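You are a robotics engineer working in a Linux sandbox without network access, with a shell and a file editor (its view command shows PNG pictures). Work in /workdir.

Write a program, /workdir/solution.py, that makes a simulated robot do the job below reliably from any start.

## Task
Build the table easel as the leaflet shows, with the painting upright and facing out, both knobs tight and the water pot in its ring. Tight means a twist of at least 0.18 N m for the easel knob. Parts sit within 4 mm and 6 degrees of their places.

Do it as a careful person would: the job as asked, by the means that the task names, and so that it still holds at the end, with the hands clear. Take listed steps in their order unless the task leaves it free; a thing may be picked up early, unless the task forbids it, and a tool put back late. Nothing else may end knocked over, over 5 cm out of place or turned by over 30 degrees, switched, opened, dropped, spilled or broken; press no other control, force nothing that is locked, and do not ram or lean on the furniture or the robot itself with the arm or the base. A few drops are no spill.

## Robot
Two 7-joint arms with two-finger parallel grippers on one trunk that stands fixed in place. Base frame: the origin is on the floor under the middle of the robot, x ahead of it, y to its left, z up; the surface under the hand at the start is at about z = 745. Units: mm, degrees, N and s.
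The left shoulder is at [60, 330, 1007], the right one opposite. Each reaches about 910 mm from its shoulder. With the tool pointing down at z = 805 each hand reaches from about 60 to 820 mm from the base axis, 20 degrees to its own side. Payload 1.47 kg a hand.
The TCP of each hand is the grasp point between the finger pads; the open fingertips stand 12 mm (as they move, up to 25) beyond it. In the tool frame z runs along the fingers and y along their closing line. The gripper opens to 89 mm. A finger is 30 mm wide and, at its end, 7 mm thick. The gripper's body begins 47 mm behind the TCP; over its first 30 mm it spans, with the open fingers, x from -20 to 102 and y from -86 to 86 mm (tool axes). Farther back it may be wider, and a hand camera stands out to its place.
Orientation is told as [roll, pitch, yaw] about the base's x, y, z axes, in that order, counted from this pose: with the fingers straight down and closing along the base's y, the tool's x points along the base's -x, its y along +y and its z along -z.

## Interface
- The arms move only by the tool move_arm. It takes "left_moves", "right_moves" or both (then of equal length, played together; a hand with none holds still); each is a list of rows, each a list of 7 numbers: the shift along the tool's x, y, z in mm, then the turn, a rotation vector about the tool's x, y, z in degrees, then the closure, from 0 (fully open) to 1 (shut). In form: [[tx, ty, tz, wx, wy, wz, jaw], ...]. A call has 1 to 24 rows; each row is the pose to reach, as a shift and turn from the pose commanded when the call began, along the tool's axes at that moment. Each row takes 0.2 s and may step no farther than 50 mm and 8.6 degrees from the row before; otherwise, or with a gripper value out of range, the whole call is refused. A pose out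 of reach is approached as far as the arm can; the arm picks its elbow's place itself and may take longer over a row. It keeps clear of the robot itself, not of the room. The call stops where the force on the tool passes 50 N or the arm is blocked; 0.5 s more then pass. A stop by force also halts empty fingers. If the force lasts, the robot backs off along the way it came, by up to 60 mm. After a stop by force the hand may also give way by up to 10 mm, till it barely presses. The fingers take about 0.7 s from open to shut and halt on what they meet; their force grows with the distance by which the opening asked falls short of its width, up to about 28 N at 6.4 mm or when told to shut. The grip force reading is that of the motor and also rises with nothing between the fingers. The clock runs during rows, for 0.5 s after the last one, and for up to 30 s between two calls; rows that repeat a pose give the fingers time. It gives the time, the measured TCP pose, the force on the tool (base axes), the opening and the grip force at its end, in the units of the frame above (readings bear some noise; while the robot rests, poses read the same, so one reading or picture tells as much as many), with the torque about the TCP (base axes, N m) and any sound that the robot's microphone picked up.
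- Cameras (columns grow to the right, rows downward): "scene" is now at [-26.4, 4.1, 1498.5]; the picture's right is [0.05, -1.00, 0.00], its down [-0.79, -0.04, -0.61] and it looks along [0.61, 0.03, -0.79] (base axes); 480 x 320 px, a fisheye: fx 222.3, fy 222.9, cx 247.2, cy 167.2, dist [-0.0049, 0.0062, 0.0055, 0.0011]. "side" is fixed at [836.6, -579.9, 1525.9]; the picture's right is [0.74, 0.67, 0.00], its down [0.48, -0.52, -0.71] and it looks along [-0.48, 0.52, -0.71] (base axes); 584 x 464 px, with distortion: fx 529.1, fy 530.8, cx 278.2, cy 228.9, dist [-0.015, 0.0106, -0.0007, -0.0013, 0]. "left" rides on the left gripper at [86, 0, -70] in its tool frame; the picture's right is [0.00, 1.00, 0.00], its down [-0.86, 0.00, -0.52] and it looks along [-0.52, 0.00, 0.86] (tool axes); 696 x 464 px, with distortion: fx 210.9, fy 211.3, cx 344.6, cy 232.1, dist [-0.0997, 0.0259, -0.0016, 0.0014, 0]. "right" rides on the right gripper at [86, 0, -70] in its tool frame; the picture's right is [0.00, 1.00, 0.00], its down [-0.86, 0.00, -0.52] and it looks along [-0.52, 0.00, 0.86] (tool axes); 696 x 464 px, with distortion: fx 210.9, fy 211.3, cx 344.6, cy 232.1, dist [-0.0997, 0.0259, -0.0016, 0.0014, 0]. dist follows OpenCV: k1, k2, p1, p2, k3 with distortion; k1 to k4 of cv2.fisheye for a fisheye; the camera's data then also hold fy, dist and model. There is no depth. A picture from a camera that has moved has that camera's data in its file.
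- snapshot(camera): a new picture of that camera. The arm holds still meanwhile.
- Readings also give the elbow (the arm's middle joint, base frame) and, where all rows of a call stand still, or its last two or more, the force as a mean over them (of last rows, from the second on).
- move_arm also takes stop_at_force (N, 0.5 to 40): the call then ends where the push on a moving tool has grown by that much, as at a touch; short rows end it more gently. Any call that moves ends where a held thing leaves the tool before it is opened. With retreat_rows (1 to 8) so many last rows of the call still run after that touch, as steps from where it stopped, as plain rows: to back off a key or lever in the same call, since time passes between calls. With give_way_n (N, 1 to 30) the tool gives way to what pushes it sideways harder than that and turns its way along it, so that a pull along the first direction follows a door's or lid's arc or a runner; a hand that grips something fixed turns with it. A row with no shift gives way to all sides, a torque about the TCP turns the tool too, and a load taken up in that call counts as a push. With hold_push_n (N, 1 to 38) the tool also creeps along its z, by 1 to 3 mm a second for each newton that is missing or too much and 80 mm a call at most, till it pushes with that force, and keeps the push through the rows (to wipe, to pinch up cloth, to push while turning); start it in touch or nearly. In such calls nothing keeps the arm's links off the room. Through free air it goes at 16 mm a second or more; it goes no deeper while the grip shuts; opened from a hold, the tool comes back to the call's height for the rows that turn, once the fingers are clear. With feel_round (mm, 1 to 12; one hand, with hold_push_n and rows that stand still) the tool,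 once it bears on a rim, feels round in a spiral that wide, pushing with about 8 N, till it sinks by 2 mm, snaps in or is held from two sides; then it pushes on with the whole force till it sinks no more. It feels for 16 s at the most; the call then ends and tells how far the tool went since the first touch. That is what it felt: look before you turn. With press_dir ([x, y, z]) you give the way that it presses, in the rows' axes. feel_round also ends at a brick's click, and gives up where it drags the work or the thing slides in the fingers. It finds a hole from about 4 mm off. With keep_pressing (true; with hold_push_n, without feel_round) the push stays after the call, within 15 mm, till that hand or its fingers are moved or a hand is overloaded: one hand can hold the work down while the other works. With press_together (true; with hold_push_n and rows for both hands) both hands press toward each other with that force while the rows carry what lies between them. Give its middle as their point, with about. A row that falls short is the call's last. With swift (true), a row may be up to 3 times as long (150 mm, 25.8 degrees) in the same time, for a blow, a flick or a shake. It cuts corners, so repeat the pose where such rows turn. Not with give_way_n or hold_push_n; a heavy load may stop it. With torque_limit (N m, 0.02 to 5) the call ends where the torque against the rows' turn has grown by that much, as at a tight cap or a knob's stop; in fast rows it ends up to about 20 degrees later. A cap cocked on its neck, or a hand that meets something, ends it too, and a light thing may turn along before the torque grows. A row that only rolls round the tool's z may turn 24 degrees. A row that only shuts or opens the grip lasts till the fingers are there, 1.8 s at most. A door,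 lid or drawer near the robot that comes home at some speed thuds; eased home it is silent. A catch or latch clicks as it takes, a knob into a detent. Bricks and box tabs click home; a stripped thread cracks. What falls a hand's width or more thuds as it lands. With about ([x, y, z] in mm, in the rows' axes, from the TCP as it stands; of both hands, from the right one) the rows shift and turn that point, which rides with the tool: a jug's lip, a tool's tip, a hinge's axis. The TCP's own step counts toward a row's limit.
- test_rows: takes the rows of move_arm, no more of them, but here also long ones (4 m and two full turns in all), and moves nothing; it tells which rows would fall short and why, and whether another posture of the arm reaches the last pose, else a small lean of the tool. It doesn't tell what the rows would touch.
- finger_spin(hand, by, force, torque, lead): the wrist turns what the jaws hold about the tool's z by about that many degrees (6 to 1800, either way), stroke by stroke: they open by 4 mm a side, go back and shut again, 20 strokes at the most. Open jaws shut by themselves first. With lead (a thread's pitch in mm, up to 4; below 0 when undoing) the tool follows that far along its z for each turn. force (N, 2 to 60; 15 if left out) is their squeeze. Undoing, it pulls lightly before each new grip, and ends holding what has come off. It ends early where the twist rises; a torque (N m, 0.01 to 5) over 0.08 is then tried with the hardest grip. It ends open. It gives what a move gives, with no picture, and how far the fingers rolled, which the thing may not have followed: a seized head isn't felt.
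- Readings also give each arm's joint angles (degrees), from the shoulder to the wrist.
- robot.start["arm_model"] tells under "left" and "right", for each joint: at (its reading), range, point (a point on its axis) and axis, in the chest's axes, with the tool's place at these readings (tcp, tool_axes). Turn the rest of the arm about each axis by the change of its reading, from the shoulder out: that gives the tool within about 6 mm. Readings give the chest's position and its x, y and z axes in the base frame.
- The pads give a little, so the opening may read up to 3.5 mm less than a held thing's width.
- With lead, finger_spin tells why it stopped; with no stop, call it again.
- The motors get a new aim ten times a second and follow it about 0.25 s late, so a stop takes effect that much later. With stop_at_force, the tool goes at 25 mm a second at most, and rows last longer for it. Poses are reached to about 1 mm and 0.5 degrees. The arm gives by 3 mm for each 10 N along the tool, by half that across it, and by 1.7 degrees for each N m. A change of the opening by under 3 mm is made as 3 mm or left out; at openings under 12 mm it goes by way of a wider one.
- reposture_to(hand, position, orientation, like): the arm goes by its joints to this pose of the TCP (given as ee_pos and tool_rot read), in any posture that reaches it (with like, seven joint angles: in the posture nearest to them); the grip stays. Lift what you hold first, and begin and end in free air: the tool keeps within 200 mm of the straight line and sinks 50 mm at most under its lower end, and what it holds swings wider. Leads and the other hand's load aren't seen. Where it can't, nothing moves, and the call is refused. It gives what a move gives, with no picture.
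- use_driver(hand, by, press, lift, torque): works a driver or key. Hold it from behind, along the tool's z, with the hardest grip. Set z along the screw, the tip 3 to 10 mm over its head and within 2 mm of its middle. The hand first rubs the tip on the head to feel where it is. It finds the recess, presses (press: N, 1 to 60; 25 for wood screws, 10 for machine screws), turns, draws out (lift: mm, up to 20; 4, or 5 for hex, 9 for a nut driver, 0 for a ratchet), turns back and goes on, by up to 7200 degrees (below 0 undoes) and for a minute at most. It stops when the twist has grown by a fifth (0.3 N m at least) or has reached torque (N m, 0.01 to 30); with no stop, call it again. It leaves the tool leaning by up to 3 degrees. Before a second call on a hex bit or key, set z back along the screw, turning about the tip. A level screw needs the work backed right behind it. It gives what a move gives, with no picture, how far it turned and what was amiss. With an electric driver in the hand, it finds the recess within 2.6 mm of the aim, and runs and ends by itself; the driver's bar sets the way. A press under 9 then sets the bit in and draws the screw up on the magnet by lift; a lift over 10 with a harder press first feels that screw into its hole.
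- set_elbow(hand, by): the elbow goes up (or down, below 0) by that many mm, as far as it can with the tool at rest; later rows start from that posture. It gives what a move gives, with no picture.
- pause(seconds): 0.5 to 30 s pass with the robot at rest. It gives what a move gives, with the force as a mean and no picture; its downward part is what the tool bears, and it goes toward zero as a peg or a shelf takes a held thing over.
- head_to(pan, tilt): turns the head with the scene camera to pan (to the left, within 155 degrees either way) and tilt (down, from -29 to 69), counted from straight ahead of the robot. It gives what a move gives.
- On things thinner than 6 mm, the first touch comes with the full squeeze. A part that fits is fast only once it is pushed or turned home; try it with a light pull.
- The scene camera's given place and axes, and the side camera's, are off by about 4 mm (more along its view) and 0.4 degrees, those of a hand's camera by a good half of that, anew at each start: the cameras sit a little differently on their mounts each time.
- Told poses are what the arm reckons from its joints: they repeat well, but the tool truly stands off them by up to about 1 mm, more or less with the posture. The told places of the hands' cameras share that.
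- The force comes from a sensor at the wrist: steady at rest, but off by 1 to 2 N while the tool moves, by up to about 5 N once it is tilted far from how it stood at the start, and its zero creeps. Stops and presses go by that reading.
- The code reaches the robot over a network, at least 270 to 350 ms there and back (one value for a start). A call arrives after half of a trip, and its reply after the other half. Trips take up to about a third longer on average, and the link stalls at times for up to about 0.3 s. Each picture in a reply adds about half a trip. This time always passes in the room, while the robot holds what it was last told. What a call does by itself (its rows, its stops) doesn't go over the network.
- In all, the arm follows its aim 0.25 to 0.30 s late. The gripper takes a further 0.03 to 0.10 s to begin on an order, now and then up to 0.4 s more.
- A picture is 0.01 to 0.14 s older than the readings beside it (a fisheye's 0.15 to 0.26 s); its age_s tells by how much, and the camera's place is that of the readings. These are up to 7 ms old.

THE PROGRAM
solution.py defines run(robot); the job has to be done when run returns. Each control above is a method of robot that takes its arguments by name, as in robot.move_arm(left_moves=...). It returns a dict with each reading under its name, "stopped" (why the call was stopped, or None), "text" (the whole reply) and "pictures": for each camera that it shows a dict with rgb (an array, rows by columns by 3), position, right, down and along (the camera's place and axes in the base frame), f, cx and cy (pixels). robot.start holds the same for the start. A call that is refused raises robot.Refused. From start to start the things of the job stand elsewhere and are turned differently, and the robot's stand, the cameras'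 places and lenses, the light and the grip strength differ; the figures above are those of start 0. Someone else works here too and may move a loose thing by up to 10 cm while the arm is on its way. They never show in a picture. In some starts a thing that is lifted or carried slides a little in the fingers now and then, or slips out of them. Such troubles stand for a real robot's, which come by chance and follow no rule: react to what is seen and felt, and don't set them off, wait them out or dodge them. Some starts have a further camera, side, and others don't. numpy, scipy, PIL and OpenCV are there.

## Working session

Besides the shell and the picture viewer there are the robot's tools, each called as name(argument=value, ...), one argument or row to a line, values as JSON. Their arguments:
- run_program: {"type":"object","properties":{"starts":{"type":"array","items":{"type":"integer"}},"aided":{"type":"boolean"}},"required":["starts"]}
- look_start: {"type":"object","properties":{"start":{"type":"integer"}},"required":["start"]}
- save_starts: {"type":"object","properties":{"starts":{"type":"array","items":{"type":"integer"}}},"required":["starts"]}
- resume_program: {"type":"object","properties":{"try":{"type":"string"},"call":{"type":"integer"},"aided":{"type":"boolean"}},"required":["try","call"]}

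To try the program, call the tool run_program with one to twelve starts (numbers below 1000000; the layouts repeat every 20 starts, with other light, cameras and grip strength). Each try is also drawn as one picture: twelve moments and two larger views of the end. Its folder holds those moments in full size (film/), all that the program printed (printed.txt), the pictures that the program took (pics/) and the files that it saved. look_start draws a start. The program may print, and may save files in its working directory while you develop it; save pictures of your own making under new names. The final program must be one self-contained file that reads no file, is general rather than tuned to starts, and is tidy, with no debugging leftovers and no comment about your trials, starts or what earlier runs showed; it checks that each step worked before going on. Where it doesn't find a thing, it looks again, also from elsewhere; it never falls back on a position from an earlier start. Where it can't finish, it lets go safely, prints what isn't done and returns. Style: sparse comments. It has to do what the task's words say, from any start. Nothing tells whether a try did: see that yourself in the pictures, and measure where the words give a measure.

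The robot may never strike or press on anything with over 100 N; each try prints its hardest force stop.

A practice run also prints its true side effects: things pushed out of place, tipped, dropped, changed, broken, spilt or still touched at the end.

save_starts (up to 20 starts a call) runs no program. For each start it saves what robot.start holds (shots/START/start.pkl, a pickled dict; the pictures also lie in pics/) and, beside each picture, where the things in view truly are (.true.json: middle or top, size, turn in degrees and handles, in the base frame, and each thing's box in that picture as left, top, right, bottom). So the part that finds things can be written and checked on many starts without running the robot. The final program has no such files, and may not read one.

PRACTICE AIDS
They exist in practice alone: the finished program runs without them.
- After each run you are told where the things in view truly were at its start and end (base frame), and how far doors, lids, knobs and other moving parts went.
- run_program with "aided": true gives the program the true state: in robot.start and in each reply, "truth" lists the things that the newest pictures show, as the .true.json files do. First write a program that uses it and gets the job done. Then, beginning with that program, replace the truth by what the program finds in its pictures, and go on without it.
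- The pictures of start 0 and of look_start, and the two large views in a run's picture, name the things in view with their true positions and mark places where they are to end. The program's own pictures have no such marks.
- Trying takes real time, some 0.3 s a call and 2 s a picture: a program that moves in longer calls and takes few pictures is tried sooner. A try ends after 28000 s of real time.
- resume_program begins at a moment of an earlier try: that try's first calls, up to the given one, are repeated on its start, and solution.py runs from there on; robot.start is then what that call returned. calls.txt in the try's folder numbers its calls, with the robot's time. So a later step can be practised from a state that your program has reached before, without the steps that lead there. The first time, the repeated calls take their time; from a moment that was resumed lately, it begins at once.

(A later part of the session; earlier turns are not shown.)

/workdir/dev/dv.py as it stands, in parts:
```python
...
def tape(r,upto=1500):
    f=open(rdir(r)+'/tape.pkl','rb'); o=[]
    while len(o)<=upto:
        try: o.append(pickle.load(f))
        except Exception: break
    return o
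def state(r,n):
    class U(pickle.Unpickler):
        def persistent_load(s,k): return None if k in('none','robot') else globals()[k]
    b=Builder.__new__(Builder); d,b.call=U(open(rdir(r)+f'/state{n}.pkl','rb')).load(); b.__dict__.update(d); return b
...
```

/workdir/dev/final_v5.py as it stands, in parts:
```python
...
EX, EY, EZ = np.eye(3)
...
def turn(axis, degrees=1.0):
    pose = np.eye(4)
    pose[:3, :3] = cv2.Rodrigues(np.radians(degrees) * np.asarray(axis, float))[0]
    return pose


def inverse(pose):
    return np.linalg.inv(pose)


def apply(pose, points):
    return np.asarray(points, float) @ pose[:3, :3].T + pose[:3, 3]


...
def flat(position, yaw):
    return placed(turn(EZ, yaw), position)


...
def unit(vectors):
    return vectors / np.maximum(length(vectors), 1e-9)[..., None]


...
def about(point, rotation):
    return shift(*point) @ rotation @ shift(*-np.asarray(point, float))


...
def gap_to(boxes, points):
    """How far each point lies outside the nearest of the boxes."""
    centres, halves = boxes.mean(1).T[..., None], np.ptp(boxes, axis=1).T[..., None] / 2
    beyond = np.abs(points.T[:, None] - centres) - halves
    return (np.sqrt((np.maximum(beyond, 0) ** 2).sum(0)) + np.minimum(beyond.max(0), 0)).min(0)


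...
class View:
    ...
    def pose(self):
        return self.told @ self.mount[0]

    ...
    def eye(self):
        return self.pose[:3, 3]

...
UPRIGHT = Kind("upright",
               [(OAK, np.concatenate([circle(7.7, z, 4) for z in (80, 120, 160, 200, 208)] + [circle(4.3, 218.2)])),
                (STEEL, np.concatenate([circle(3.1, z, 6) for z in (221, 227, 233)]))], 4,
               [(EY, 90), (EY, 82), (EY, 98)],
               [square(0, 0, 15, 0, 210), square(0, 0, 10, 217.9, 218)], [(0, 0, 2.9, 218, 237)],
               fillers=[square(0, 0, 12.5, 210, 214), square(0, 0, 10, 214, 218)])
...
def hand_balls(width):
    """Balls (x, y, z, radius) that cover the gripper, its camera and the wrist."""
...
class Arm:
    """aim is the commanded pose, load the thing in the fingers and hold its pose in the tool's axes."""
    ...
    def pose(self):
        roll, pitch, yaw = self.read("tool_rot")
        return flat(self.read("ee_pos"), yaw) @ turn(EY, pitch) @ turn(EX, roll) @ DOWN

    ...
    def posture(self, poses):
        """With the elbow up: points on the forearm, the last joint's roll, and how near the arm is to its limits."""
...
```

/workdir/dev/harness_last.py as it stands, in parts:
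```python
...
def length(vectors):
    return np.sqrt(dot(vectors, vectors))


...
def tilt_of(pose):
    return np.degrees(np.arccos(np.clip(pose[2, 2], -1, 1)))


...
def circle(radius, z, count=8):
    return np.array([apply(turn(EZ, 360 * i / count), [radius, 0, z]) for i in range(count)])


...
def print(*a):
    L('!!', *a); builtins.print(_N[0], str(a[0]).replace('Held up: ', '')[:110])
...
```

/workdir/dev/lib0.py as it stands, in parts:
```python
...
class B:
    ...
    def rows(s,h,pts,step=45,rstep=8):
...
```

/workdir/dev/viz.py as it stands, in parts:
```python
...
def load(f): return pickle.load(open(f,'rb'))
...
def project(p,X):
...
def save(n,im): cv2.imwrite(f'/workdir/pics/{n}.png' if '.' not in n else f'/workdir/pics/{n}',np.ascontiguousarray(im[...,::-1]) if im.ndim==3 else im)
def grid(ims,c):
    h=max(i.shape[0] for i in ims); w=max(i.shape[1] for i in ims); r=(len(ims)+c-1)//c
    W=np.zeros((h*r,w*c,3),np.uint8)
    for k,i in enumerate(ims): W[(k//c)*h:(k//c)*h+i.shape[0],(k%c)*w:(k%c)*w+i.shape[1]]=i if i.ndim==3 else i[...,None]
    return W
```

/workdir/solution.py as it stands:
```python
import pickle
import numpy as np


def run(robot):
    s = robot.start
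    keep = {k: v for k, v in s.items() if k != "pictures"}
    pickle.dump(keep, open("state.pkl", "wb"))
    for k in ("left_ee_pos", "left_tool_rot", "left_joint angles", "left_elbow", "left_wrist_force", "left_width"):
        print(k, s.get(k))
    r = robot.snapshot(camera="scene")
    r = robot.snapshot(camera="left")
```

```bash
cd /workdir && cp dev/final_v5.py solution.py; ls runs/041_start332 runs/041_start332/film runs/041_start332/pics; cd dev; cat > t44.py <<'EOF'
from dv import *
st=pickle.load(open('/workdir/runs/041_start332/state.pkl','rb'))
s0=pickle.load(open('/workdir/shots/0/start.pkl','rb'))
print([k for k in st])
m=(st if 'arm_model' in st else s0)['arm_model']['left']
print({k:np.round(v,1).tolist() for k,v in m.items()})
def joints(m,q,chest,axes):
    T=np.eye(4); pts=[]
    for a,p,ax,qq in zip(m['at'],m['point'],m['axis'],q):
        p=np.array(p,float); ax=np.array(ax,float)
        pts.append((apply(T,p),T[:3,:3]@ax))
        T=T@about(p,turn(unit(ax),qq-a))
    pts.append((apply(T,np.array(m['tcp'],float)),EZ))
    return [(np.array(chest)+p@np.array(axes),a) for p,a in pts]
if __name__=='__main__':
    for p,a in joints(m,st['left_joint angles'],st['chest position'],st['chest axes']): print(p.round(),a.round(2))
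    class R: start={**s0,**st}
    a=Arm(R,'left')
    links,roll,lim=a.posture(a.pose[None]); print(links.round(),roll,lim)
    for name,u in (('before',flat([534.1,17.1,751],-78)),('after',flat([579,18,755],-59))):
        print(name,gap_to(UPRIGHT.hull,apply(inverse(u),links[0])).round(), (gap_to(UPRIGHT.hull,apply(inverse(u)@a.pose,hand_balls(39)[-3:,:3]))-hand_balls(39)[-3:,3]).round())
EOF
python3 t44.py
```

```text
runs/041_start332:
calls.txt
film
film.png
pics
printed.txt
solution.py
state.pkl

runs/041_start332/film:
00_0s.png
01_20s.png
02_42s.png
03_72s.png
04_97s.png
05_130s.png
06_166s.png
07_198s.png
08_235s.png
09_280s.png
10_330s.png
11_358s.png

runs/041_start332/pics:
206_scene.json
206_scene.png
207_left.json
207_left.png
['stopped', 'text', 't', 'left_ee_pos', 'left_tool_rot', 'left_wrist_force', 'left_moment', 'left_width', 'left_grip_force', 'left_joint angles', 'left_elbow', 'right_ee_pos', 'right_tool_rot', 'right_wrist_force', 'right_moment', 'right_width', 'right_grip_force', 'right_joint angles', 'right_elbow', "left joints allow a turn about the tool's z of", 'the left forearm leant on something, up to 7 N', 'chest position', 'chest axes', 'head pan, tilt', 'truth', 'arm_model']Traceback (most recent call last):
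  File "/workdir/dev/t44.py", line 6, in <module>
    print({k:np.round(v,1).tolist() for k,v in m.items()})
             ~~~~~~~~^^^^^
    return _wrapfunc(a, 'round', decimals=decimals, out=out)
    return _wrapit(obj, method, *args, **kwds)
    result = getattr(arr, method)(*args, **kwds)
numpy._core._exceptions._UFuncOutputCastingError: Cannot cast ufunc 'multiply' output from dtype('float64') to dtype('bool') with casting rule 'same_kind'
```

View /workdir/runs/041_start332/film.png

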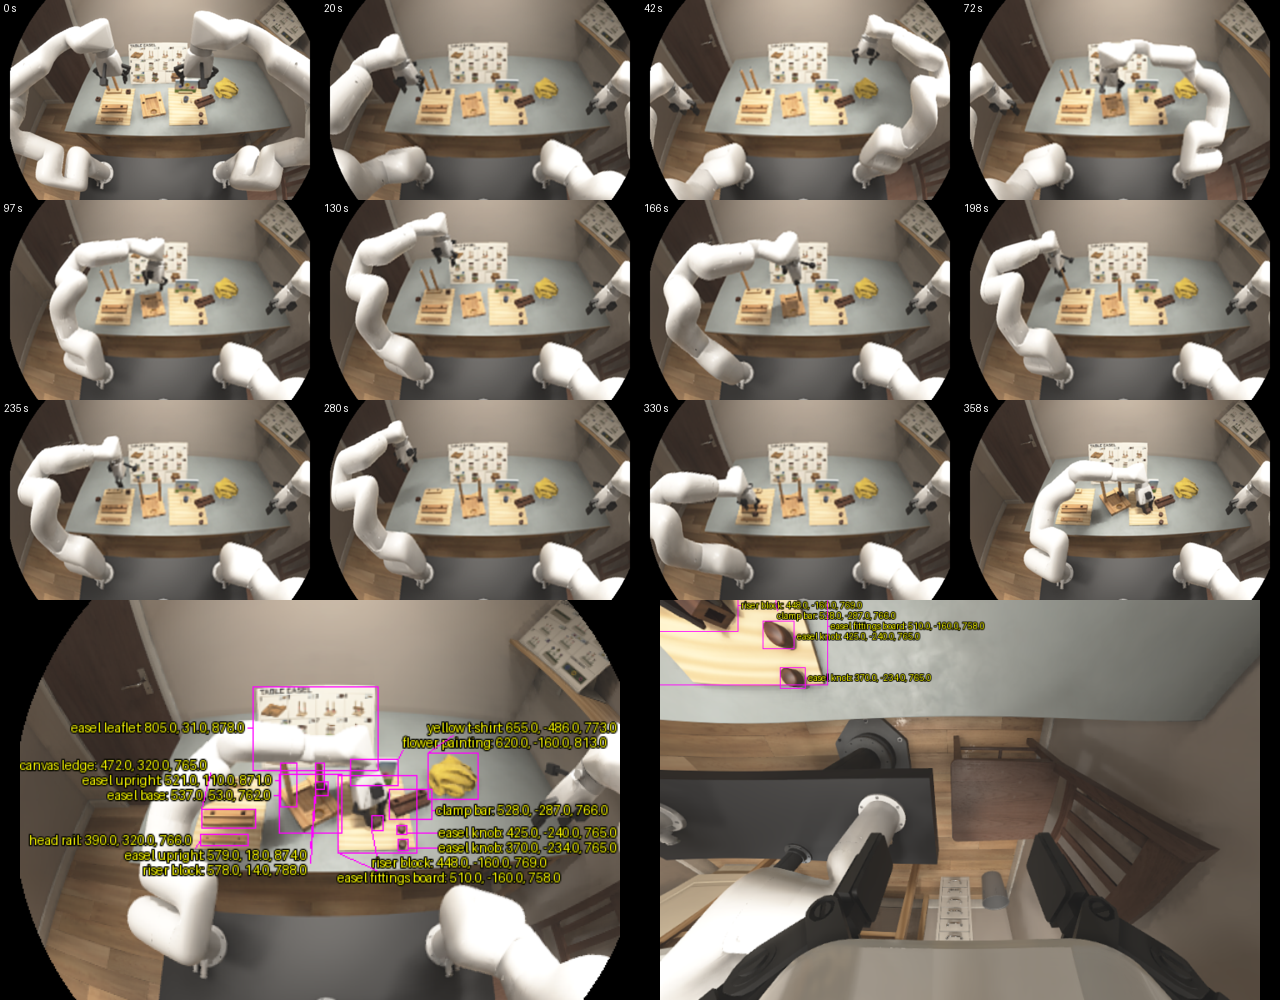

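```bash
cd /workdir/dev; sed -i '/^print({k:np.round/d' t44.py; sed -i "s/^print(\[k for k in st\])//" t44.py; python3 t44.py; python3 - <<'EOF'
import pickle
st=pickle.load(open('/workdir/runs/041_start332/state.pkl','rb'))
print(st['text'][:1100]); print(repr(st['the left forearm leant on something, up to 7 N']), st['stopped'])
print(st['arm_model']['left'])
EOF
cat trace.py; ls ../runs/*/tape.pkl | wc -l; du -sh ../runs
```

```text
[  60.  330. 1007.] [ 0.  0. -1.]
[  60.  330. 1007.] [0.28 0.96 0.  ]
[ 299.  260. 1161.] [-0.82  0.24 -0.53]
[ 311.  222. 1126.] [ 0.53  0.66 -0.52]
[ 517.  -36. 1008.] [-0.44  0.75  0.5 ]
[ 517.  -36. 1008.] [ 0.55  0.66 -0.51]
[ 526. -115.  914.] [0.46 0.26 0.85]
[ 456. -155.  787.] [0. 0. 1.]
[[[ 508.  -53. 1019.]
  [ 458.  -10. 1045.]
  [ 409.   32. 1071.]
  [ 359.   75. 1096.]]] [-55.6] [[0.07 0.   0.   0.   0.  ]]
before [ 77.  96. 148. 210.] [78. 57. 51.]
after [100. 131. 185. 246.] [87. 59. 44.]
t: 357.3
left_ee_pos: [457.1, -154.3, 787.3]
left_tool_rot: [0.0, -32.1, -150.1]
left_wrist_force: [0.3, 0.2, 0.2]
left_moment: [-0.02, 0.04, 0.0]
left_width: 39.3
left_grip_force: 0.1
left_joint angles: [16.4, 58.3, 38.0, 74.0, -1.4, 65.3, 72.5]
left_elbow: [311.0, 222.9, 1125.9]
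right_ee_pos: [249.7, -529.5, 1059.7]
right_tool_rot: [-0.1, 0.2, 179.9]
right_wrist_force: [0.4, 0.4, 1.2]
right_moment: [-0.05, 0.05, 0.0]
right_width: 88.8
right_grip_force: 0.1
right_joint angles: [-23.1, -42.5, -16.0, 135.9, -10.5, 85.4, -34.1]
right_elbow: [-92.9, -280.0, 1256.7]
left joints allow a turn about the tool's z of: [270.0, -120.0]
the left forearm leant on something, up to 7 N
chest position: [0.0, 0.0, 1007.2]
chest axes: [[1.0, 0.0, 0.0], [0.0, 1.0, 0.0], [0.0, 0.0, 1.0]]
head pan, tilt: [-0.5, 54.1]
'' None
{'at': [84.64, -36.38, -47.77, 118.27, -26.11, 88.22, -136.04], 'range': [[-175.0, 175.0], [-116.0, 118.0], [-175.0, 175.0], [-3.0, 181.0], [-175.0, 175.0], [-95.0, 178.0], [-175.0, 175.0]], 'point': [[60.0, 330.0, 0.0], [60.0, 330.0, 0.0], [43.8, 503.1, 235.9], [85.1, 478.4, 256.8], [356.8, 264.0, 316.1], [356.8, 264.0, 316.1], [411.7, 211.2, 219.1]], 'axis': [[0.0, 0.0, -1.0], [0.9956, 0.0933, 0.0], [0.0554, -0.5906, -0.8051], [0.6136, 0.6562, -0.4392], [-0.7199, 0.6934, 0.0302], [0.6937, 0.7202, 0.0007], [-0.0012, 0.0001, 1.0]], 'slides': [False, False, False, False, False, False, False], 'tcp': [411.9, 211.2, 69.3], 'tool_axes': [[-1.0, -0.0007, -0.0012], [-0.0007, 1.0, -0.0001], [0.0012, -0.0001, -1.0]]}


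# ======== dev harness
import pickle, time, os, traceback, builtins
np.set_printoptions(suppress=True, linewidth=220, precision=1)
_T0 = time.time(); _LOG = None; _N = [0, 0.0]
def L(*a):
    global _LOG
    if _LOG is None: _LOG = open(globals().get('LOGFILE', 'log.txt'), 'w')
    builtins.print(f'[{_N[0]} {_N[1]:.0f}s]', *a, file=_LOG, flush=True)
def print(*a):
    L('!!', *a); builtins.print(_N[0], str(a[0]).replace('Held up: ', '')[:110])
def P(T): return '%s y%.1f t%.1f' % (T[:3, 3], yaw_of(T), tilt_of(T))
def D(a, b):
    d = inverse(a) @ b; return '%s%s' % (d[:3, 3], turn_vector(d))
NAMES = {'base': 'base', 'upright': 'upright', 'riser': 'block', 'ledge': 'ledge', 'painting': 'painting', 'clamp bar': 'bar', 'head rail': 'rail', 'knob': 'knob', 'water pot': 'pot', 'board': 'board'}
_TRUTH = []
def TR(t):
    c = [u for u in _TRUTH if u['name'].endswith(NAMES[t.kind.name])]
    if not c: return ''
    u = min(c, key=lambda u: length(t.middle - u['centre']))
    return 'TRUE d%s y%s t%s' % (t.middle - u['centre'], u['yaw'], u['tilt'])
def TH(t): return '%s %s y%.1f t%.1f m%.2f %s' % (t.kind.name, t.middle, yaw_of(t.pose), tilt_of(t.pose), t.merit, TR(t))
class Spy:
    def __init__(s, robot):
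        s.r, s.start, s.Refused = robot, robot.start, robot.Refused
        s.f = open(globals().get('TAPE', 'tape.pkl'), 'wb'); s.keep('start', {}, robot.start)
    def keep(s, name, kw, r):
        q = dict(r); q['pictures'] = {k: {**p, 'rgb': cv2.imencode('.png', p['rgb'])[1]} for k, p in (r.get('pictures') or {}).items() if k in HANDS}
        pickle.dump((name, kw, q), s.f); s.f.flush()
    def __getattr__(s, name):
        def call(**kw):
            _N[0] += 1
            if _N[1] > globals().get('MAXT', 1500) or time.time() - _T0 > globals().get('MAXR', 3000): builtins.print('GUARD'); raise KeyboardInterrupt
            r = getattr(s.r, name)(**kw); _N[1] = r.get('t', _N[1]); s.keep(name, kw, r)
            if r.get('truth') and name == 'snapshot': _TRUTH[:] = r['truth']
            if name not in ('snapshot', 'test_rows'):
                h = kw.get('hand') or ('left' if 'left_moves' in kw else 'right'); rows = kw.get(h + '_moves', ())
                st = r['stopped'] or ''
                L('  ', h[0], name[:4], len(rows), {k[:6]: v for k, v in kw.items() if 'moves' not in k} or '', np.array(r[h + '_ee_pos']), np.array(r[h + '_tool_rot']), 'F', np.array(r[h + '_wrist_force']), 'Mz', r[h + '_moment'][2], 'w', r[h + '_width'], 'J', np.array(r[h + '_joint angles'][4:]).astype(int), 'TOUCH' if 'as much as was asked' in st else st[:200])
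            return r
        return call
def spy(cls, name, before=None, after=None):
    f = getattr(cls, name)
    def g(*a, **k):
        b = before(*a, **k) if before else None
        try: r = f(*a, **k)
        except Mishap:
            if name == 'locate': after(None, b, *a, **k)
            raise
        if after: after(r, b, *a, **k)
        return r
    setattr(cls, name, g)
def _look(v, b, arm, view, hand):
    L('HELD', 'SLID ' + D(b, arm.hold) if b is not arm.hold else '', '%.2f/%.2f' % (agreement(arm.load.kind, view.pose @ arm.sighting, [view], hand)[0], arm.clearness), TR(arm.load))
spy(Arm, 'follow_load', lambda arm, *a: arm.hold, _look)
spy(Bench, 'take_stock', None, lambda r, b, s, chart, kinds, **k: [L('STOCK', TH(t)) for kind in kinds for t in s.loose(kind)])
def _acc(s, part, step):
    e = inverse(s.base.pose @ step.seat) @ part.pose; L('ACCEPT?', apply(e, part.kind.middle) - part.kind.middle, 't%.1f' % tilt_of(e), 'merits %.2f %.2f' % _PM[0], TR(part))
_PM = [(0, 0)]
def polish(t, *a, _f=polish):
    r = _f(t, *a); _PM[0] = (t.merit, r.merit); return r
spy(Builder, 'accept', _acc)
spy(Bench, 'calibrate', None, lambda r, b, s, arm: L('CALIB', arm.hand, D(np.eye(4), arm.mount[0]), TH(s.base)))
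spy(Bench, 'locate', lambda s, arm, t, *a: t.middle, lambda r, b, s, arm, t, *a: L('LOCATE', t.middle - b, TH(t)))
spy(Bench, 'check_base', lambda s, *a: s.base.pose, lambda r, b, s, arm, views: L('BASE', r, D(b, s.base.pose), '%.2f %d' % agreement(BASE, s.base.pose, views, outlines(s.standing(s.base))), TR(s.base)))
spy(Bench, 'check_studs', None, lambda r, b, s, views: L('STUDS', *[apply(u.seat, [0, 0, 237.5])[:2] for u in s.built_in(UPRIGHT)], *['%.2f %d' % agreement(STUD, u.pose, views, outlines(s.standing(u))) for u in s.built_in(UPRIGHT)]))
spy(Handler, 'plan', None, lambda r, b, s, t, step: L('PLAN %.1f' % r[0], r[1].hand, 'g%.1f' % r[2].cost, lean_and_yaw(t.pose @ r[3] @ r[2].pose), r[4]))
KINDS = {k: v for k, v in globals().items() if isinstance(v, Kind)}
class _Pk(pickle.Pickler):
    def persistent_id(s, o):
        if isinstance(o, Spy): return 'robot'
        if isinstance(o, Kind): return [k for k, v in KINDS.items() if v is o][0]
        if isinstance(o, View): return 'none'
        if isinstance(o, type) and o in (Arm, Thing, Obstacle, Step): return o.__name__
_STEP = [0]
def _do(s, step):
    L('=== STEP', _STEP[0], step.kind.name, step.seat[:3, 3], 'cpu %.0f' % time.process_time())
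    with open(f'state{_STEP[0]}.pkl', 'wb') as f: _Pk(f).dump((s.__dict__, _N[0]))
    _STEP[0] += 1
    if _STEP[0] > globals().get('STOP', 99): raise KeyboardInterrupt
def persist(action, *a, _f=persist):
    if a:
        s, step = action.__self__, a[0]
        if any(distance(p.seat, step.seat) < 8 for p in s.built_in(step.kind)): return
        _do(s, step)
    elif 'RESUME' in globals(): return
    _f(action, *a)
    if a: L('DONE', *[TH(t) for t in s.built_in(step.kind)])
_RNG = []; _DROPPED = set()
def _drive(s, arm, goal, _f=Bench.drive):
    if not _RNG: _RNG.append(np.random.default_rng(int(abs(arm.robot.start['left_ee_pos'][0]) * 10) + globals().get('SEED', 0)))
    if arm.load and id(arm.load) not in _DROPPED and 'DROP' in globals():
        _DROPPED.add(id(arm.load))
        if _RNG[0].random() < DROP.get(arm.load.kind, 0):
            poses = s.route(arm, goal); arm.play(poses[:max(1, int(len(poses) * _RNG[0].uniform(0.15, 1)))])
            L('DROP', arm.load.kind.name, apply(arm.pose @ arm.hold, arm.load.kind.middle))
            jaw = 1 - (arm.read('width') + 5) / OPEN
            arm.call(arm.robot.move_arm, **{arm.hand + '_moves': [[0, 0, 0, 0, 0, 0, jaw]] * 4}); arm.play([arm.aim])
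    return _f(s, arm, goal)
Bench.drive = _drive
def restore(robot, f):
    class U(pickle.Unpickler):
        def persistent_load(s, k): return robot if k == 'robot' else None if k == 'none' else globals()[k]
    b = Builder.__new__(Builder); d, _N[0] = U(open(f, 'rb')).load(); b.__dict__.update(d); return b
_run = run
def run(robot):
    robot = Spy(robot); cv2.setNumThreads(1)
    try:
        if 'RESUME' in globals():
            b = restore(robot, f'/workdir/runs/{RESUME[0]}/state{RESUME[1]}.pkl'); _STEP[0] = RESUME[1]
            for a in b.arms:
                a.reply = robot.start
                if distance(a.aim, a.pose) > 3: a.aim = a.pose
            if 'FIX' in globals(): FIX(b)
            Builder.__init__ = lambda s, robot: s.__dict__.update(b.__dict__)
        _run(robot)
    except KeyboardInterrupt: pass
    except Exception as e:
        L(traceback.format_exc()); builtins.print('EXC', repr(e)[:150])
    L('END cpu %.0f' % time.process_time(), __import__('resource').getrusage(0).ru_maxrss // 1000, 'MB'); builtins.print('steps', _STEP[0])
spy(Builder, 'draw_plumb', lambda s, arm, k, st: apply(inverse(s.base.pose @ st.seat), k.middle), lambda r, b, *a: L('PLUMB', r, b))
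30
4.5G	../runs
```

```bash
cd /workdir/dev; cat > t45.py <<'EOF'
import pickle,glob,collections,numpy as np
out={}
for f in sorted(glob.glob('/workdir/runs/*/tape.pkl')):
    h=open(f,'rb'); i=0; rows=[]; model=None
    while True:
        try: n,k,q=pickle.load(h)
        except Exception: break
        if 'arm_model' in q: model=q['arm_model']
        odd=[x for x in q if ('left_' not in x and 'right_' not in x and 'joints allow' not in x and x not in ('stopped','text','t','chest position','chest axes','head pan, tilt','truth','arm_model','pictures'))]
        if odd and n!='test_rows': print(f.split('/')[-2],i,n,odd[:2])
        if n=='move_arm':
            hand='left' if 'left_moves' in k else 'right'
            rows.append((i,hand,{x:q[x] for x in q if x.startswith(hand+'_') or x.startswith('chest')}))
        i+=1
    out[f.split('/')[-2]]=(model,rows)
pickle.dump(out,open('/tmp/joints.pkl','wb'))
print(list(out))
EOF
python3 t45.py | cut -c1-260 | awk '{k=$3 $4 $5 $6 $7 $8; c[k]++; if(c[k]<=6) print}' | head -50; ls ../shots | tr '\n' ' '; ls ../shots/0/pics
```

```text
014_start1 6 snapshot ['taken']
014_start1 8 snapshot ['taken']
014_start1 10 snapshot ['taken']
014_start1 12 snapshot ['taken']
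014_start1 15 snapshot ['taken']
014_start1 17 snapshot ['taken']
014_start1 64 move_arm ['stopped in row 5 (left hand)']
014_start1 68 move_arm ['stopped in row 7 (left hand)']
014_start1 89 move_arm ['stopped in row 3 (left hand)']
014_start1 90 move_arm ['stopped in row 4 (left hand)']
014_start1 98 move_arm ['stopped in row 3 (left hand)']
014_start1 99 move_arm ['stopped in row 4 (left hand)']
014_start1 107 move_arm ['stopped in row 3 (left hand)']
014_start1 108 move_arm ['stopped in row 3 (left hand)']
014_start1 116 move_arm ['stopped in row 3 (left hand)']
014_start1 117 move_arm ['stopped in row 3 (left hand)']
014_start1 126 move_arm ['stopped in row 4 (left hand)']
014_start1 135 move_arm ['stopped in row 4 (left hand)']
014_start1 144 move_arm ['stopped in row 4 (left hand)']
015_start16 61 move_arm ['stopped in row 4 (left hand)']
015_start16 70 move_arm ['stopped in row 5 (left hand)']
015_start16 79 move_arm ['stopped in row 5 (left hand)']
015_start16 93 move_arm ['stopped in row 2 (left hand)']
016_start25 55 move_arm ['stopped in row 10 (left hand)']
016_start25 58 move_arm ['stopped in row 10 (left hand)']
016_start25 106 move_arm ['stopped in row 2 (left hand)']
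016_start25 119 move_arm ['stopped in row 2 (left hand)']
016_start25 124 move_arm ['stopped in row 2 (left hand)']
016_start25 150 move_arm ['stopped in row 2 (left hand)']
016_start25 160 move_arm ['stopped in row 2 (left hand)']
017_start20 33 move_arm ['stopped in row 4 (right hand)']
017_start20 39 move_arm ['stopped in row 4 (right hand)']
017_start20 45 move_arm ['stopped in row 4 (right hand)']
017_start20 65 move_arm ['stopped in row 3 (right hand)']
017_start20 71 move_arm ['stopped in row 3 (right hand)']
017_start20 77 move_arm ['stopped in row 3 (right hand)']
017_start20 83 move_arm ['stopped in row 4 (right hand)']
018_start25 0 start ['taken']
018_start25 12 move_arm ['stopped in row 8 (left hand)']
018_start25 40 move_arm ['stopped in row 9 (right hand)']
018_start25 43 move_arm ['stopped in row 11 (right hand)']
019_start25 7 set_elbow ['right hand out of reach, approached as far as the arm can']
019_start25 26 set_elbow ['right hand out of reach, approached as far as the arm can']
019_start25 36 set_elbow ['left hand out of reach, approached as far as the arm can']
019_start25 46 set_elbow ['right hand out of reach, approached as far as the arm can']
019_start25 78 set_elbow ['left hand out of reach, approached as far as the arm can']
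019_start25 97 set_elbow ['left hand out of reach, approached as far as the arm can']
019_start25 107 set_elbow ['right hand out of reach, approached as far as the arm can']
019_start25 117 set_elbow ['left hand out of reach, approached as far as the arm can']
019_start25 140 set_elbow ['left hand out of reach, approached as far as the arm can']
0 1 10 11 12 13 14 15 16 17 18 19 2 3 4 5 6 7 8 9 000_left.json
000_left.png
000_left.true.json
000_right.json
000_right.png
000_right.true.json
000_scene.json
000_scene.png
000_scene.true.json
000_side.json
000_side.png
000_side.true.jsonTraceback (most recent call last):
  File "/workdir/dev/t45.py", line 10, in <module>
    if odd and n!='test_rows': print(f.split('/')[-2],i,n,odd[:2])
                               ~~~~~^^^^^^^^^^^^^^^^^^^^^^^^^^^^^^
BrokenPipeError: [Errno 32] Broken pipe
```

```bash
cd /workdir/dev; sed -i "s/        if odd and n!='test_rows': print.*/        odd=[x for x in odd if not x.startswith(('taken','stopped in row')) and 'out of reach' not in x]\n        if odd and n!='test_rows': print(f.split('\/')[-2],i,n,[(x[:70],str(q[x])[:40]) for x in odd[:2]])/" t45.py; python3 t45.py > /tmp/odd.txt; wc -l /tmp/odd.txt; grep -i -E "lean|forearm|wrist|touch" /tmp/odd.txt | head -20 | cut -c1-200; sed -E 's/^[^ ]+ [0-9]+ //; s/[0-9.]+/N/g' /tmp/odd.txt | cut -c1-110 | sort | uniq -c | sort -rn | head -24; tail -1 /tmp/odd.txt; grep -l -i "leant" ../runs/*/log.txt ../runs/*/calls.txt 2>/dev/null | head
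```

```text
102 /tmp/odd.txt
037_start306 449 move_arm [('the right wrist leant on something, up to 5 N', '')]
037_start306 450 move_arm [('the right wrist leant on something, up to 5 N', '')]
     49 move_arm [('stops so far', 'N, the hardest at N N')]
     49 move_arm [('heard', 'thud')]
      2 move_arm [('the right wrist leant on something, up to N N', '')]
      1 pause [('heard', 'thud, thud')]
      1 ['N_startN', 'N_startN', 'N_startN', 'N_startN', 'N_startN', 'N_startN', 'N_startN', 'N_startN', 'N_startN', '
['014_start1', '015_start16', '016_start25', '017_start20', '018_start25', '019_start25', '020_start46', '020_start48', '020_start49', '021_start40', '021_start54', '025_start111', '026_start111', '032_start120', '032_start200', '032_start201', '032_start203', '032_start205', '032_start207', '032_start221', '033_start201', '037_start302', '037_start304', '037_start306', '037_start310', '037_start314', '037_start315', '037_start317', '037_start319', '038_start317']
```

```bash
cd /workdir/dev; cat > t46.py <<'EOF'
from dv import *
from viz import project
def joints(m,q,chest,axes):
    T=np.eye(4); pts=[]
    for a,p,ax,qq in zip(m['at'],m['point'],m['axis'],q):
        p=np.array(p,float); ax=np.array(ax,float)
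        pts.append((apply(T,p),T[:3,:3]@ax))
        T=T@about(p,turn(unit(ax),qq-a))
    pts.append((apply(T,np.array(m['tcp'],float)),EZ))
    return [(np.array(chest)+p@np.array(axes),a@np.array(axes)) for p,a in pts]
if __name__=='__main__':
    ims=[]
    for s in (0,2,5):
        st=pickle.load(open(f'/workdir/shots/{s}/start.pkl','rb'))
        for cam in ('side',):
          if cam not in st['pictures']: continue
          p={k:(np.array(v) if isinstance(v,list) else v) for k,v in st['pictures'][cam].items()}
          for h in HANDS:
            J=joints(st['arm_model'][h],st[h+'_joint angles'],st['chest position'],st['chest axes'])
            W,a5=J[4]; a6=J[5][1]
            c=project(p,W); r=130 if h=='right' else 90; S=250/r
            M=np.array([[S,0,-(c[0]-r)*S],[0,S,-(c[1]-r)*S]]); im=cv2.warpAffine(p['rgb'],M,(500,500),flags=cv2.INTER_CUBIC)
            f=lambda X: tuple(np.round((project(p,X)-c+r)*S).astype(int))
            for d,col in ((a5*200,(255,0,0)),(a6*100,(0,160,0)),(-a6*100,(0,0,255))):
                cv2.line(im,f(W),f(W+d),col,1)
                for t in (.5,.75,1): cv2.circle(im,f(W+t*d),2,col,-1)
            cv2.circle(im,f(J[3][0]),4,(255,0,255),-1)
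            cv2.circle(im,f(W),int(55*p['f']/((W-p['position'])@p['along'])*S),(255,120,0),1)
            ims.append(im)
    save('arm',grid(ims,3))
EOF
python3 t46.py
```

```text
(no output)
```

View /workdir/pics/arm.png

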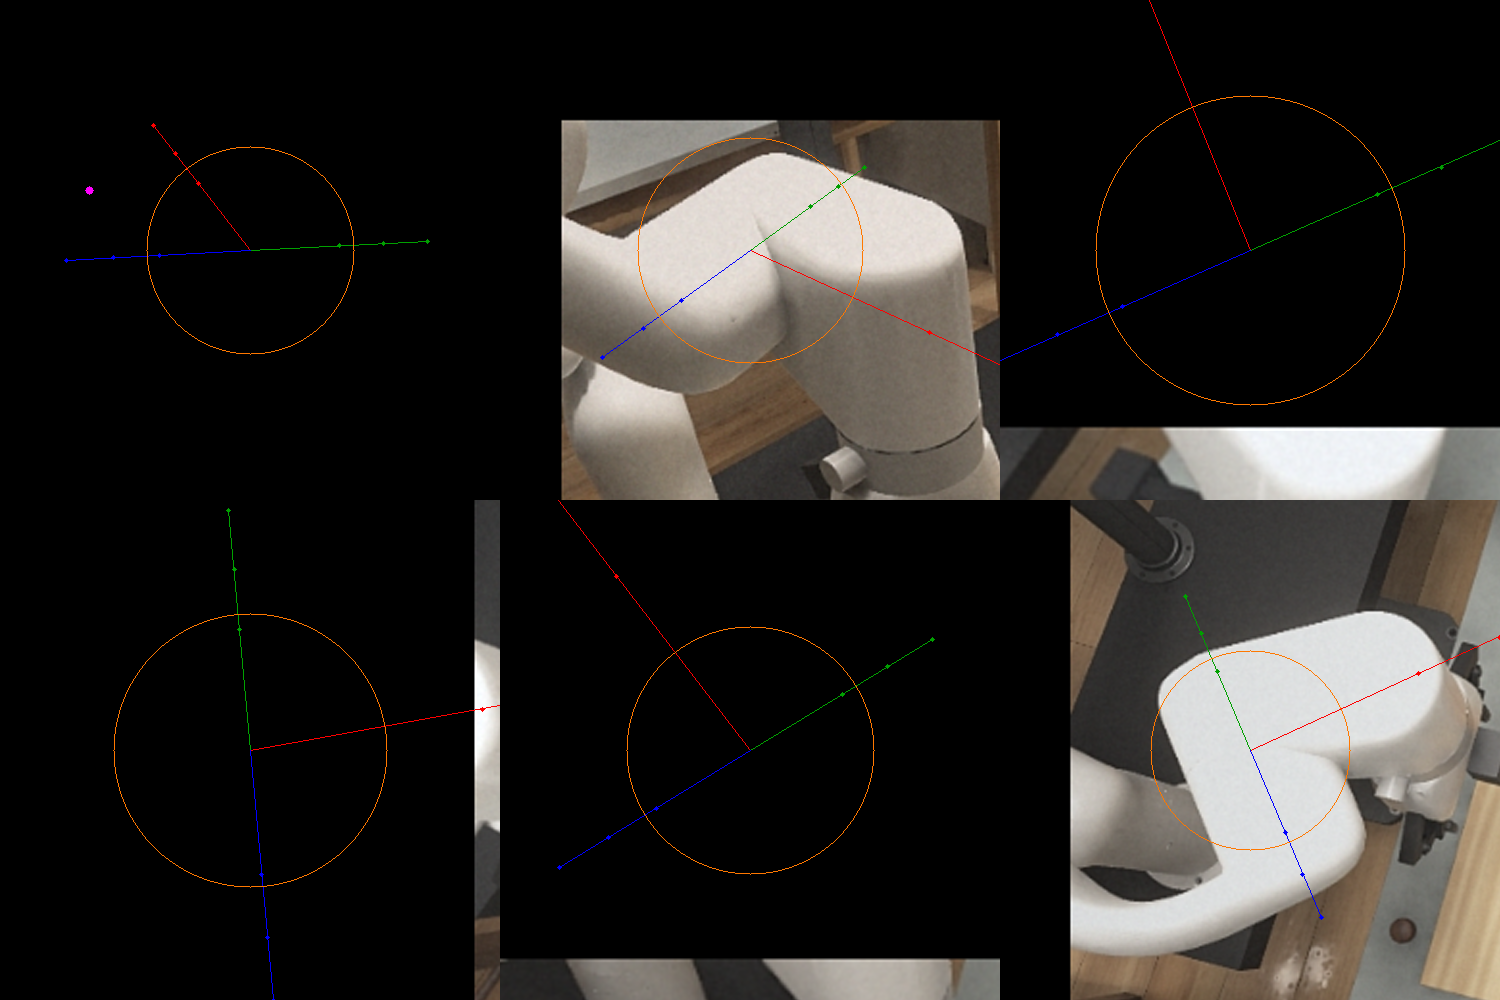

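```bash
cd /workdir/dev; grep -c "BASE True" ../runs/*/log.txt | awk -F: '{s+=$2} END {print "true",s}'; grep "BASE False" ../runs/*/log.txt | cut -c1-170; cat > t47.py <<'EOF'
from dv import *
from t46 import joints
J=pickle.load(open('/tmp/joints.pkl','rb')); s0=pickle.load(open('/workdir/shots/0/start.pkl','rb'))
E=[]
for run,(model,rows) in J.items():
    if run<'032' or model is None: continue
    for i,h,q in rows:
        if h+'_joint angles' not in q: continue
        class R: start={**s0,**q,'arm_model':model}
        a=Arm(R,h); P=joints(model[h],q[h+'_joint angles'],q['chest position'],q['chest axes'])
        links=a.posture(a.pose[None])[0][0]
        if links[0][2]<1080: E.append((length(links[0]-P[4][0]),(links[0]-P[4][0])[2],abs(q[h+'_joint angles'][2]),tilt_of(a.pose@DOWN),length(links[3]-(P[4][0]*.4+.6*P[3][0])),(links[3]-(P[4][0]*.4+.6*P[3][0]))[2]))
E=np.array(E); print(len(E)); 
for p in (50,75,90,97,99,100): print(p,np.percentile(E,p,axis=0).round(1))
for p in (50,75,90,97,99,100): print('tilted',p,np.percentile(E[E[:,3]>20],p,axis=0).round(1))
EOF
python3 t47.py; cat mock.py; ../lg 37_306 443 452
```

```text
true 1620
../runs/014_start1/log.txt:[60 121s] BASE False [-14.5  -2.8  17.4][0.3 0.1 0.1] 0.82 225 TRUE d[ 2.6 -2.2  2.9] y-98.0 t0
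../runs/018_start25/log.txt:[99 220s] BASE False [ 48.6 -65.    1.4][ 0.4 -2.3  0.4] 0.82 146 TRUE d[ 0.2 -0.4 -0.1] y-96.0 t2
../runs/020_start52/log.txt:[191 414s] BASE False [13.3 16.8  2.4][-0.6 -2.  13.1] 0.83 590 TRUE d[ 1.6 -0.7  0. ] y-66.0 t2
586
50 [ 8.1  0.2 24.6  0.3 20.6  1. ]
75 [22.3  0.5 44.6 24.8 56.3  7.7]
90 [ 49.2   3.2 102.6  25.3 128.7  37.4]
97 [ 69.9  25.3 122.2  58.  264.2 168.3]
99 [ 82.4  53.9 141.1  58.2 279.9 195.2]
100 [ 88.5  58.8 145.   75.2 303.  233.7]
tilted 50 [ 8.1  0.3 24.2 25.1 26.8  2.4]
tilted 75 [13.6  3.3 41.6 31.9 50.1  8.5]
tilted 90 [ 55.5  25.3  84.2  58.  121.7  37.2]
tilted 97 [ 70.9  54.3 111.   58.2 195.8 113.7]
tilted 99 [ 85.7  57.6 115.8  75.1 210.9 133.7]
tilted 100 [ 88.5  58.8 116.4  75.2 212.4 148.5]
import glob,sys,pickle,time
import os; os.chdir('/workdir'); sys.path.insert(0,'/workdir'); from tr import truth
for _f in sorted(glob.glob('/workdir/dev/src/*.py')): exec(compile(open(_f).read(),_f,'exec'))
np.set_printoptions(suppress=True,linewidth=200,precision=0)
NM={'base':BASE,'upright':UPRIGHT,'painting':PAINTING,'ledge':LEDGE,'bar':CLAMP,'rail':RAIL,'block':RISER,'pot':POT,'knob':KNOB}
def alltruth(n):
    s=n%20; T=truth(s)
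    for f in glob.glob(f'/workdir/runs/01[23]_start{s}/*1.pkl'): T+=pickle.load(open(f,'rb'))['truth']
    T=[dict(t) for t in {(t['name'],*t['centre']):t for t in T}.values()]
    for t in T:
        if n//20%2: t['centre']=[t['centre'][0],-t['centre'][1],t['centre'][2]]; t['yaw']=180-t.get('yaw',0)
        if n//40%2 and t['name'].endswith('base'): t['yaw']+=180
    return T
class Robot:
    Refused=ZeroDivisionError
    def __init__(s,n):
        s.n=n; s.start=pickle.load(open(f'/workdir/shots/{n%20}/start.pkl','rb')); s.st=dict(s.start); s.t=0; s.warn=[]
    def move_arm(s,**kw):
        h='left' if 'left_moves' in kw else 'right'; arm=s.b.arms[h=='right']; a=arm.pose; roll=arm.roll; prev=np.eye(4)
        for r in kw[h+'_moves']:
            d=placed(turn(r[3:6]),r[:3]); assert distance(d,prev)<=50 and (angle_between(d,prev)<=8.6 or (angle_between(d,prev)<=24 and distance(d,prev)<1e-3)),(distance(d,prev),angle_between(d,prev)); prev=d
            p=a@d; _,ro,lim=arm.posture(p[None]); old=roll; roll+=wrap(ro[0]-roll)
            if s.t>12 and (abs(roll)>163 or lim[0,:4].max()>=1): s.warn.append((int(roll),int(lim[0].argmax())))
        s.t+=.2*len(kw[h+'_moves'])+.85
        st=s.st=dict(s.st); st[h+'_ee_pos']=p[:3,3]; st[h+'_tool_rot']=Rotation.from_matrix((p@DOWN)[:3,:3]).as_euler('xyz',degrees=True); st[h+'_joint angles']=[0]*6+[roll*arm.sense]
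        st[h+'_width']=max(88.8*(1-r[6]),s.w if r[6]>.99 else 0); st['stopped']=None; return st
    def snapshot(s,camera): return s.st
    def set_elbow(s,**k): return s.st
def survey(b):
    for arm in b.arms: b.park(arm)
    b.fixtures=[]
    for t in alltruth(R.n):
        n=t['name'].split()[-1]
        if n in NM:
            k=NM[n]; p=flat(t['centre'],t['yaw'])@turn(EY,round(t['tilt']/90)*90)@shift(*-k.middle); b.parts.append(Thing(k,p,.7))
        if n=='board': b.boards.append(Thing(BOARD,flat([*t['centre'][:2],745],t['yaw'])))
        if n=='leaflet': b.fixtures.append(Thing(LEAFLET,flat(t['centre'],t['yaw'])@shift(0,-96,-133)@turn(EX,62)))
        if n=='t-shirt': b.fixtures.append(Thing(Obstacle([box(-80,80,-90,115,0,75)]),shift(*t['centre'][:2],745)))
    b.parts+=[Thing(SLOT,p.pose) for p in b.loose(PAINTING)]
    a,c=[u.pose[:3,3] for u in b.loose(UPRIGHT)]; b.parts.append(Thing(HOLDER,flat([*(a+c)[:2]/2,753],heading(a-c))))
    b.spots=[p for p in lattice([box(330,760,-480,480,745,745)],48) if all(gap_to(BOARD.hull,apply(inverse(o.pose),[p]))>45 for o in b.boards)]+[apply(o.pose,[x,y,8]) for o in b.boards for x in range(-80,81,40) for y in (-62,62)]
    return True
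Bench.survey=survey
fit=lambda shape,pose,*a,**k:pose; likeness=lambda *a,**k:(.7,1); agreement=lambda *a,**k:(.8,100); polish=lambda t,*a,**k:t; sweep=lambda s,p,*a:p[0]
View=lambda *a:type('V',(),{'blockers':[],'pose':np.eye(4)})()
Chart=lambda *a:type('C',(),{'top':np.zeros(1),'find':lambda *a:[]})()
Arm.follow_load=lambda a,*b:setattr(a.load,'pose',a.pose@a.hold)
Builder.screw_on=lambda s,arm,home: arm.put(home)
Builder.press_home=lambda s,arm,home,f=0: arm.put(home)
_plan=Handler.plan; _do=persist
def plan(s,t,step):
    r=_plan(s,t,step); R.w=r[2].width; R.pl.append('%s%.0f/%d%s'%(r[1].hand[0],r[0],180-tilt_of(t.pose@r[3]@r[2].pose),'' if r[4] else '*')); R.worst=max(R.worst,r[0]+50*(not r[4])); return r
def persist(f,*a):
    R.pl=[]; R.warn=[]; R.worst=0
    try: _do(f,*a)
    finally:
        if a and (R.warn or R.worst>9): out.append(a[0].kind.name[:2]+':'+','.join(R.pl[1::2][:3] or R.pl[:1])+(str(R.warn[0]) if R.warn else ''))
Handler.plan=plan
_lift=Handler.lift
def lift(s,arm):
    a=arm.aim; _lift(s,arm)
    if length((arm.aim-a)[:2,3])>3: out.append('SLANT'+arm.load.kind.name[:3])
Handler.lift=lift
_init=Bench.__init__; _park=Bench.park
def init(s,r): _init(s,r); r.b=s
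def park(s,a):
    try: _park(s,a)
    except Mishap: out.append('PARK'); raise
Bench.__init__=init; Bench.park=park
import builtins
def print(*a): out.append('!'+' '.join(map(str,a))[9:60])
if __name__=='__main__':
  for n in eval(sys.argv[1]):
    R=Robot(n); R.w=0; out=[]; t0=time.time()
    run(R)
    if len(out)>1: builtins.print(n,*dict.fromkeys(o for o in out if 'is built' not in o),flush=True)
444 r 4 [529.3 -134.7 950.8] [0 0.1 119.9] w 88.7 
445 LOCATE [-0.5 -1.9 1.7] knob [549 -80.7 757.5] y58.9 t8.2 m0.58 TRUE d[1 3.3 -1.5] y-159 t86
445 PLAN 2.9 right g0 [8 1.5 0 104.2] True
446 r 8 [551.8 -91.5 840.1] [-0.4 -8.2 104.2] w 48.7 
448 r 2 [549.3 -80.1 829.4] [0 0.2 107.8] w 48.7 
449 r 12 {5} [550.2 -80.3 775.9] [-0.2 0.2 107.7] w 48.7 
450 r 1 [549.5 -80.6 775.4] [0.1 0 107.6] w 28.1 
452 r 4 [548.4 -80 814.1] [0.2 0 107.7] w 28.1 
```

```bash
cd /workdir/dev; cat ed.py; cat mock3.py | head -60; (time python3 mock.py 'range(0,20)' > /tmp/mb1.txt) 2>&1 | grep real & python3 mock.py 'range(20,40)' > /tmp/mb2.txt; wait; cat /tmp/mb1.txt /tmp/mb2.txt | cut -c1-220
```

```text
def ed(f,*pairs):
    f='/workdir/dev/'+(f if '.' in f else __import__('glob').glob(f'/workdir/dev/src/{f}_*.py')[0][13:]); s=open(f).read()
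    for a,b in zip(pairs[::2],pairs[1::2]):
        if isinstance(a,tuple):
            i=s.index(a[0]); j=s.index(a[1],i+1) if a[1] else len(s); s=s[:i]+b+s[j:]
        else:
            assert s.count(a)==1,(s.count(a),a); s=s.replace(a,b)
    open(f,'w').write(s)
exec(open('/workdir/dev/mock.py').read().split("if __name__")[0])
FA={UPRIGHT:[1],RISER:[0,1],LEDGE:[0,2,4],CLAMP:[0,2,5],RAIL:[0],KNOB:[0,1,2],POT:[0,1,2]}
def setup(n):
    global R,out
    rng=np.random.default_rng(n); R=Robot(n%20); R.w=0; out=[]; b=Builder(R); b.survey(); steps=b.steps(); k=[0,1,2,3,4,6,7,8,9,10,0,1,4,6][n%14]
    for st in steps[:k]: p=b.loose(st.kind)[0]; p.seat=st.seat
    b.move_base(b.base.pose); st=steps[k]; p=b.loose(st.kind)[0]; face=int(rng.choice(FA[p.kind])); a=p.middle
    while True:
        xy=(a+(b.base.middle-a)*rng.random()+rng.normal(0,60,3))[:2]
        pose=flat([*xy,745],rng.uniform(0,360))@lying(p.kind,face)
        if any(gap_to(BOARD.hull,apply(inverse(o.pose)@pose,p.kind.points)).min()<0.1 for o in b.boards): pose=raised(pose,8)
        if xy[0]>270 and all(gap_to(o.kind.hull,apply(inverse(o.pose)@pose,p.kind.points)).min()>0.1 for o in b.standing(p)+b.fixtures): break
    p.pose=pose
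    for o in b.loose(st.kind): o.tries=0 if o is p else 99
    return b,st,p,face
if __name__=='__main__':
  for n in eval(sys.argv[1]):
    t0=time.time(); b,st,p,face=setup(n); m=p.middle
    try: persist(b.attempt,st); ok='ok'
    except Defeat: ok='FAIL'
    pl=R.pl[1::2]
    if ok!='ok' or len(pl)>[1,2,3,2,3,3][face] or any('!' in o for o in out): builtins.print(n,p.kind.name,face,m,ok,pl[:5],*dict.fromkeys(o for o in out if o[0]=='!'),'%.0fs'%(time.time()-t0),flush=True)
real	4m31.494s
2 kn:r0/0*,r0/0
3 kn:r0/0*,r1/0
10 kn:r1/15*,r0/0
16 kn:r0/15*,r0/0
22 kn:l0/0*,l0/0
23 kn:l0/0*,l1/0
30 kn:l1/15*,l0/0
36 kn:l0/14*,l0/0
```

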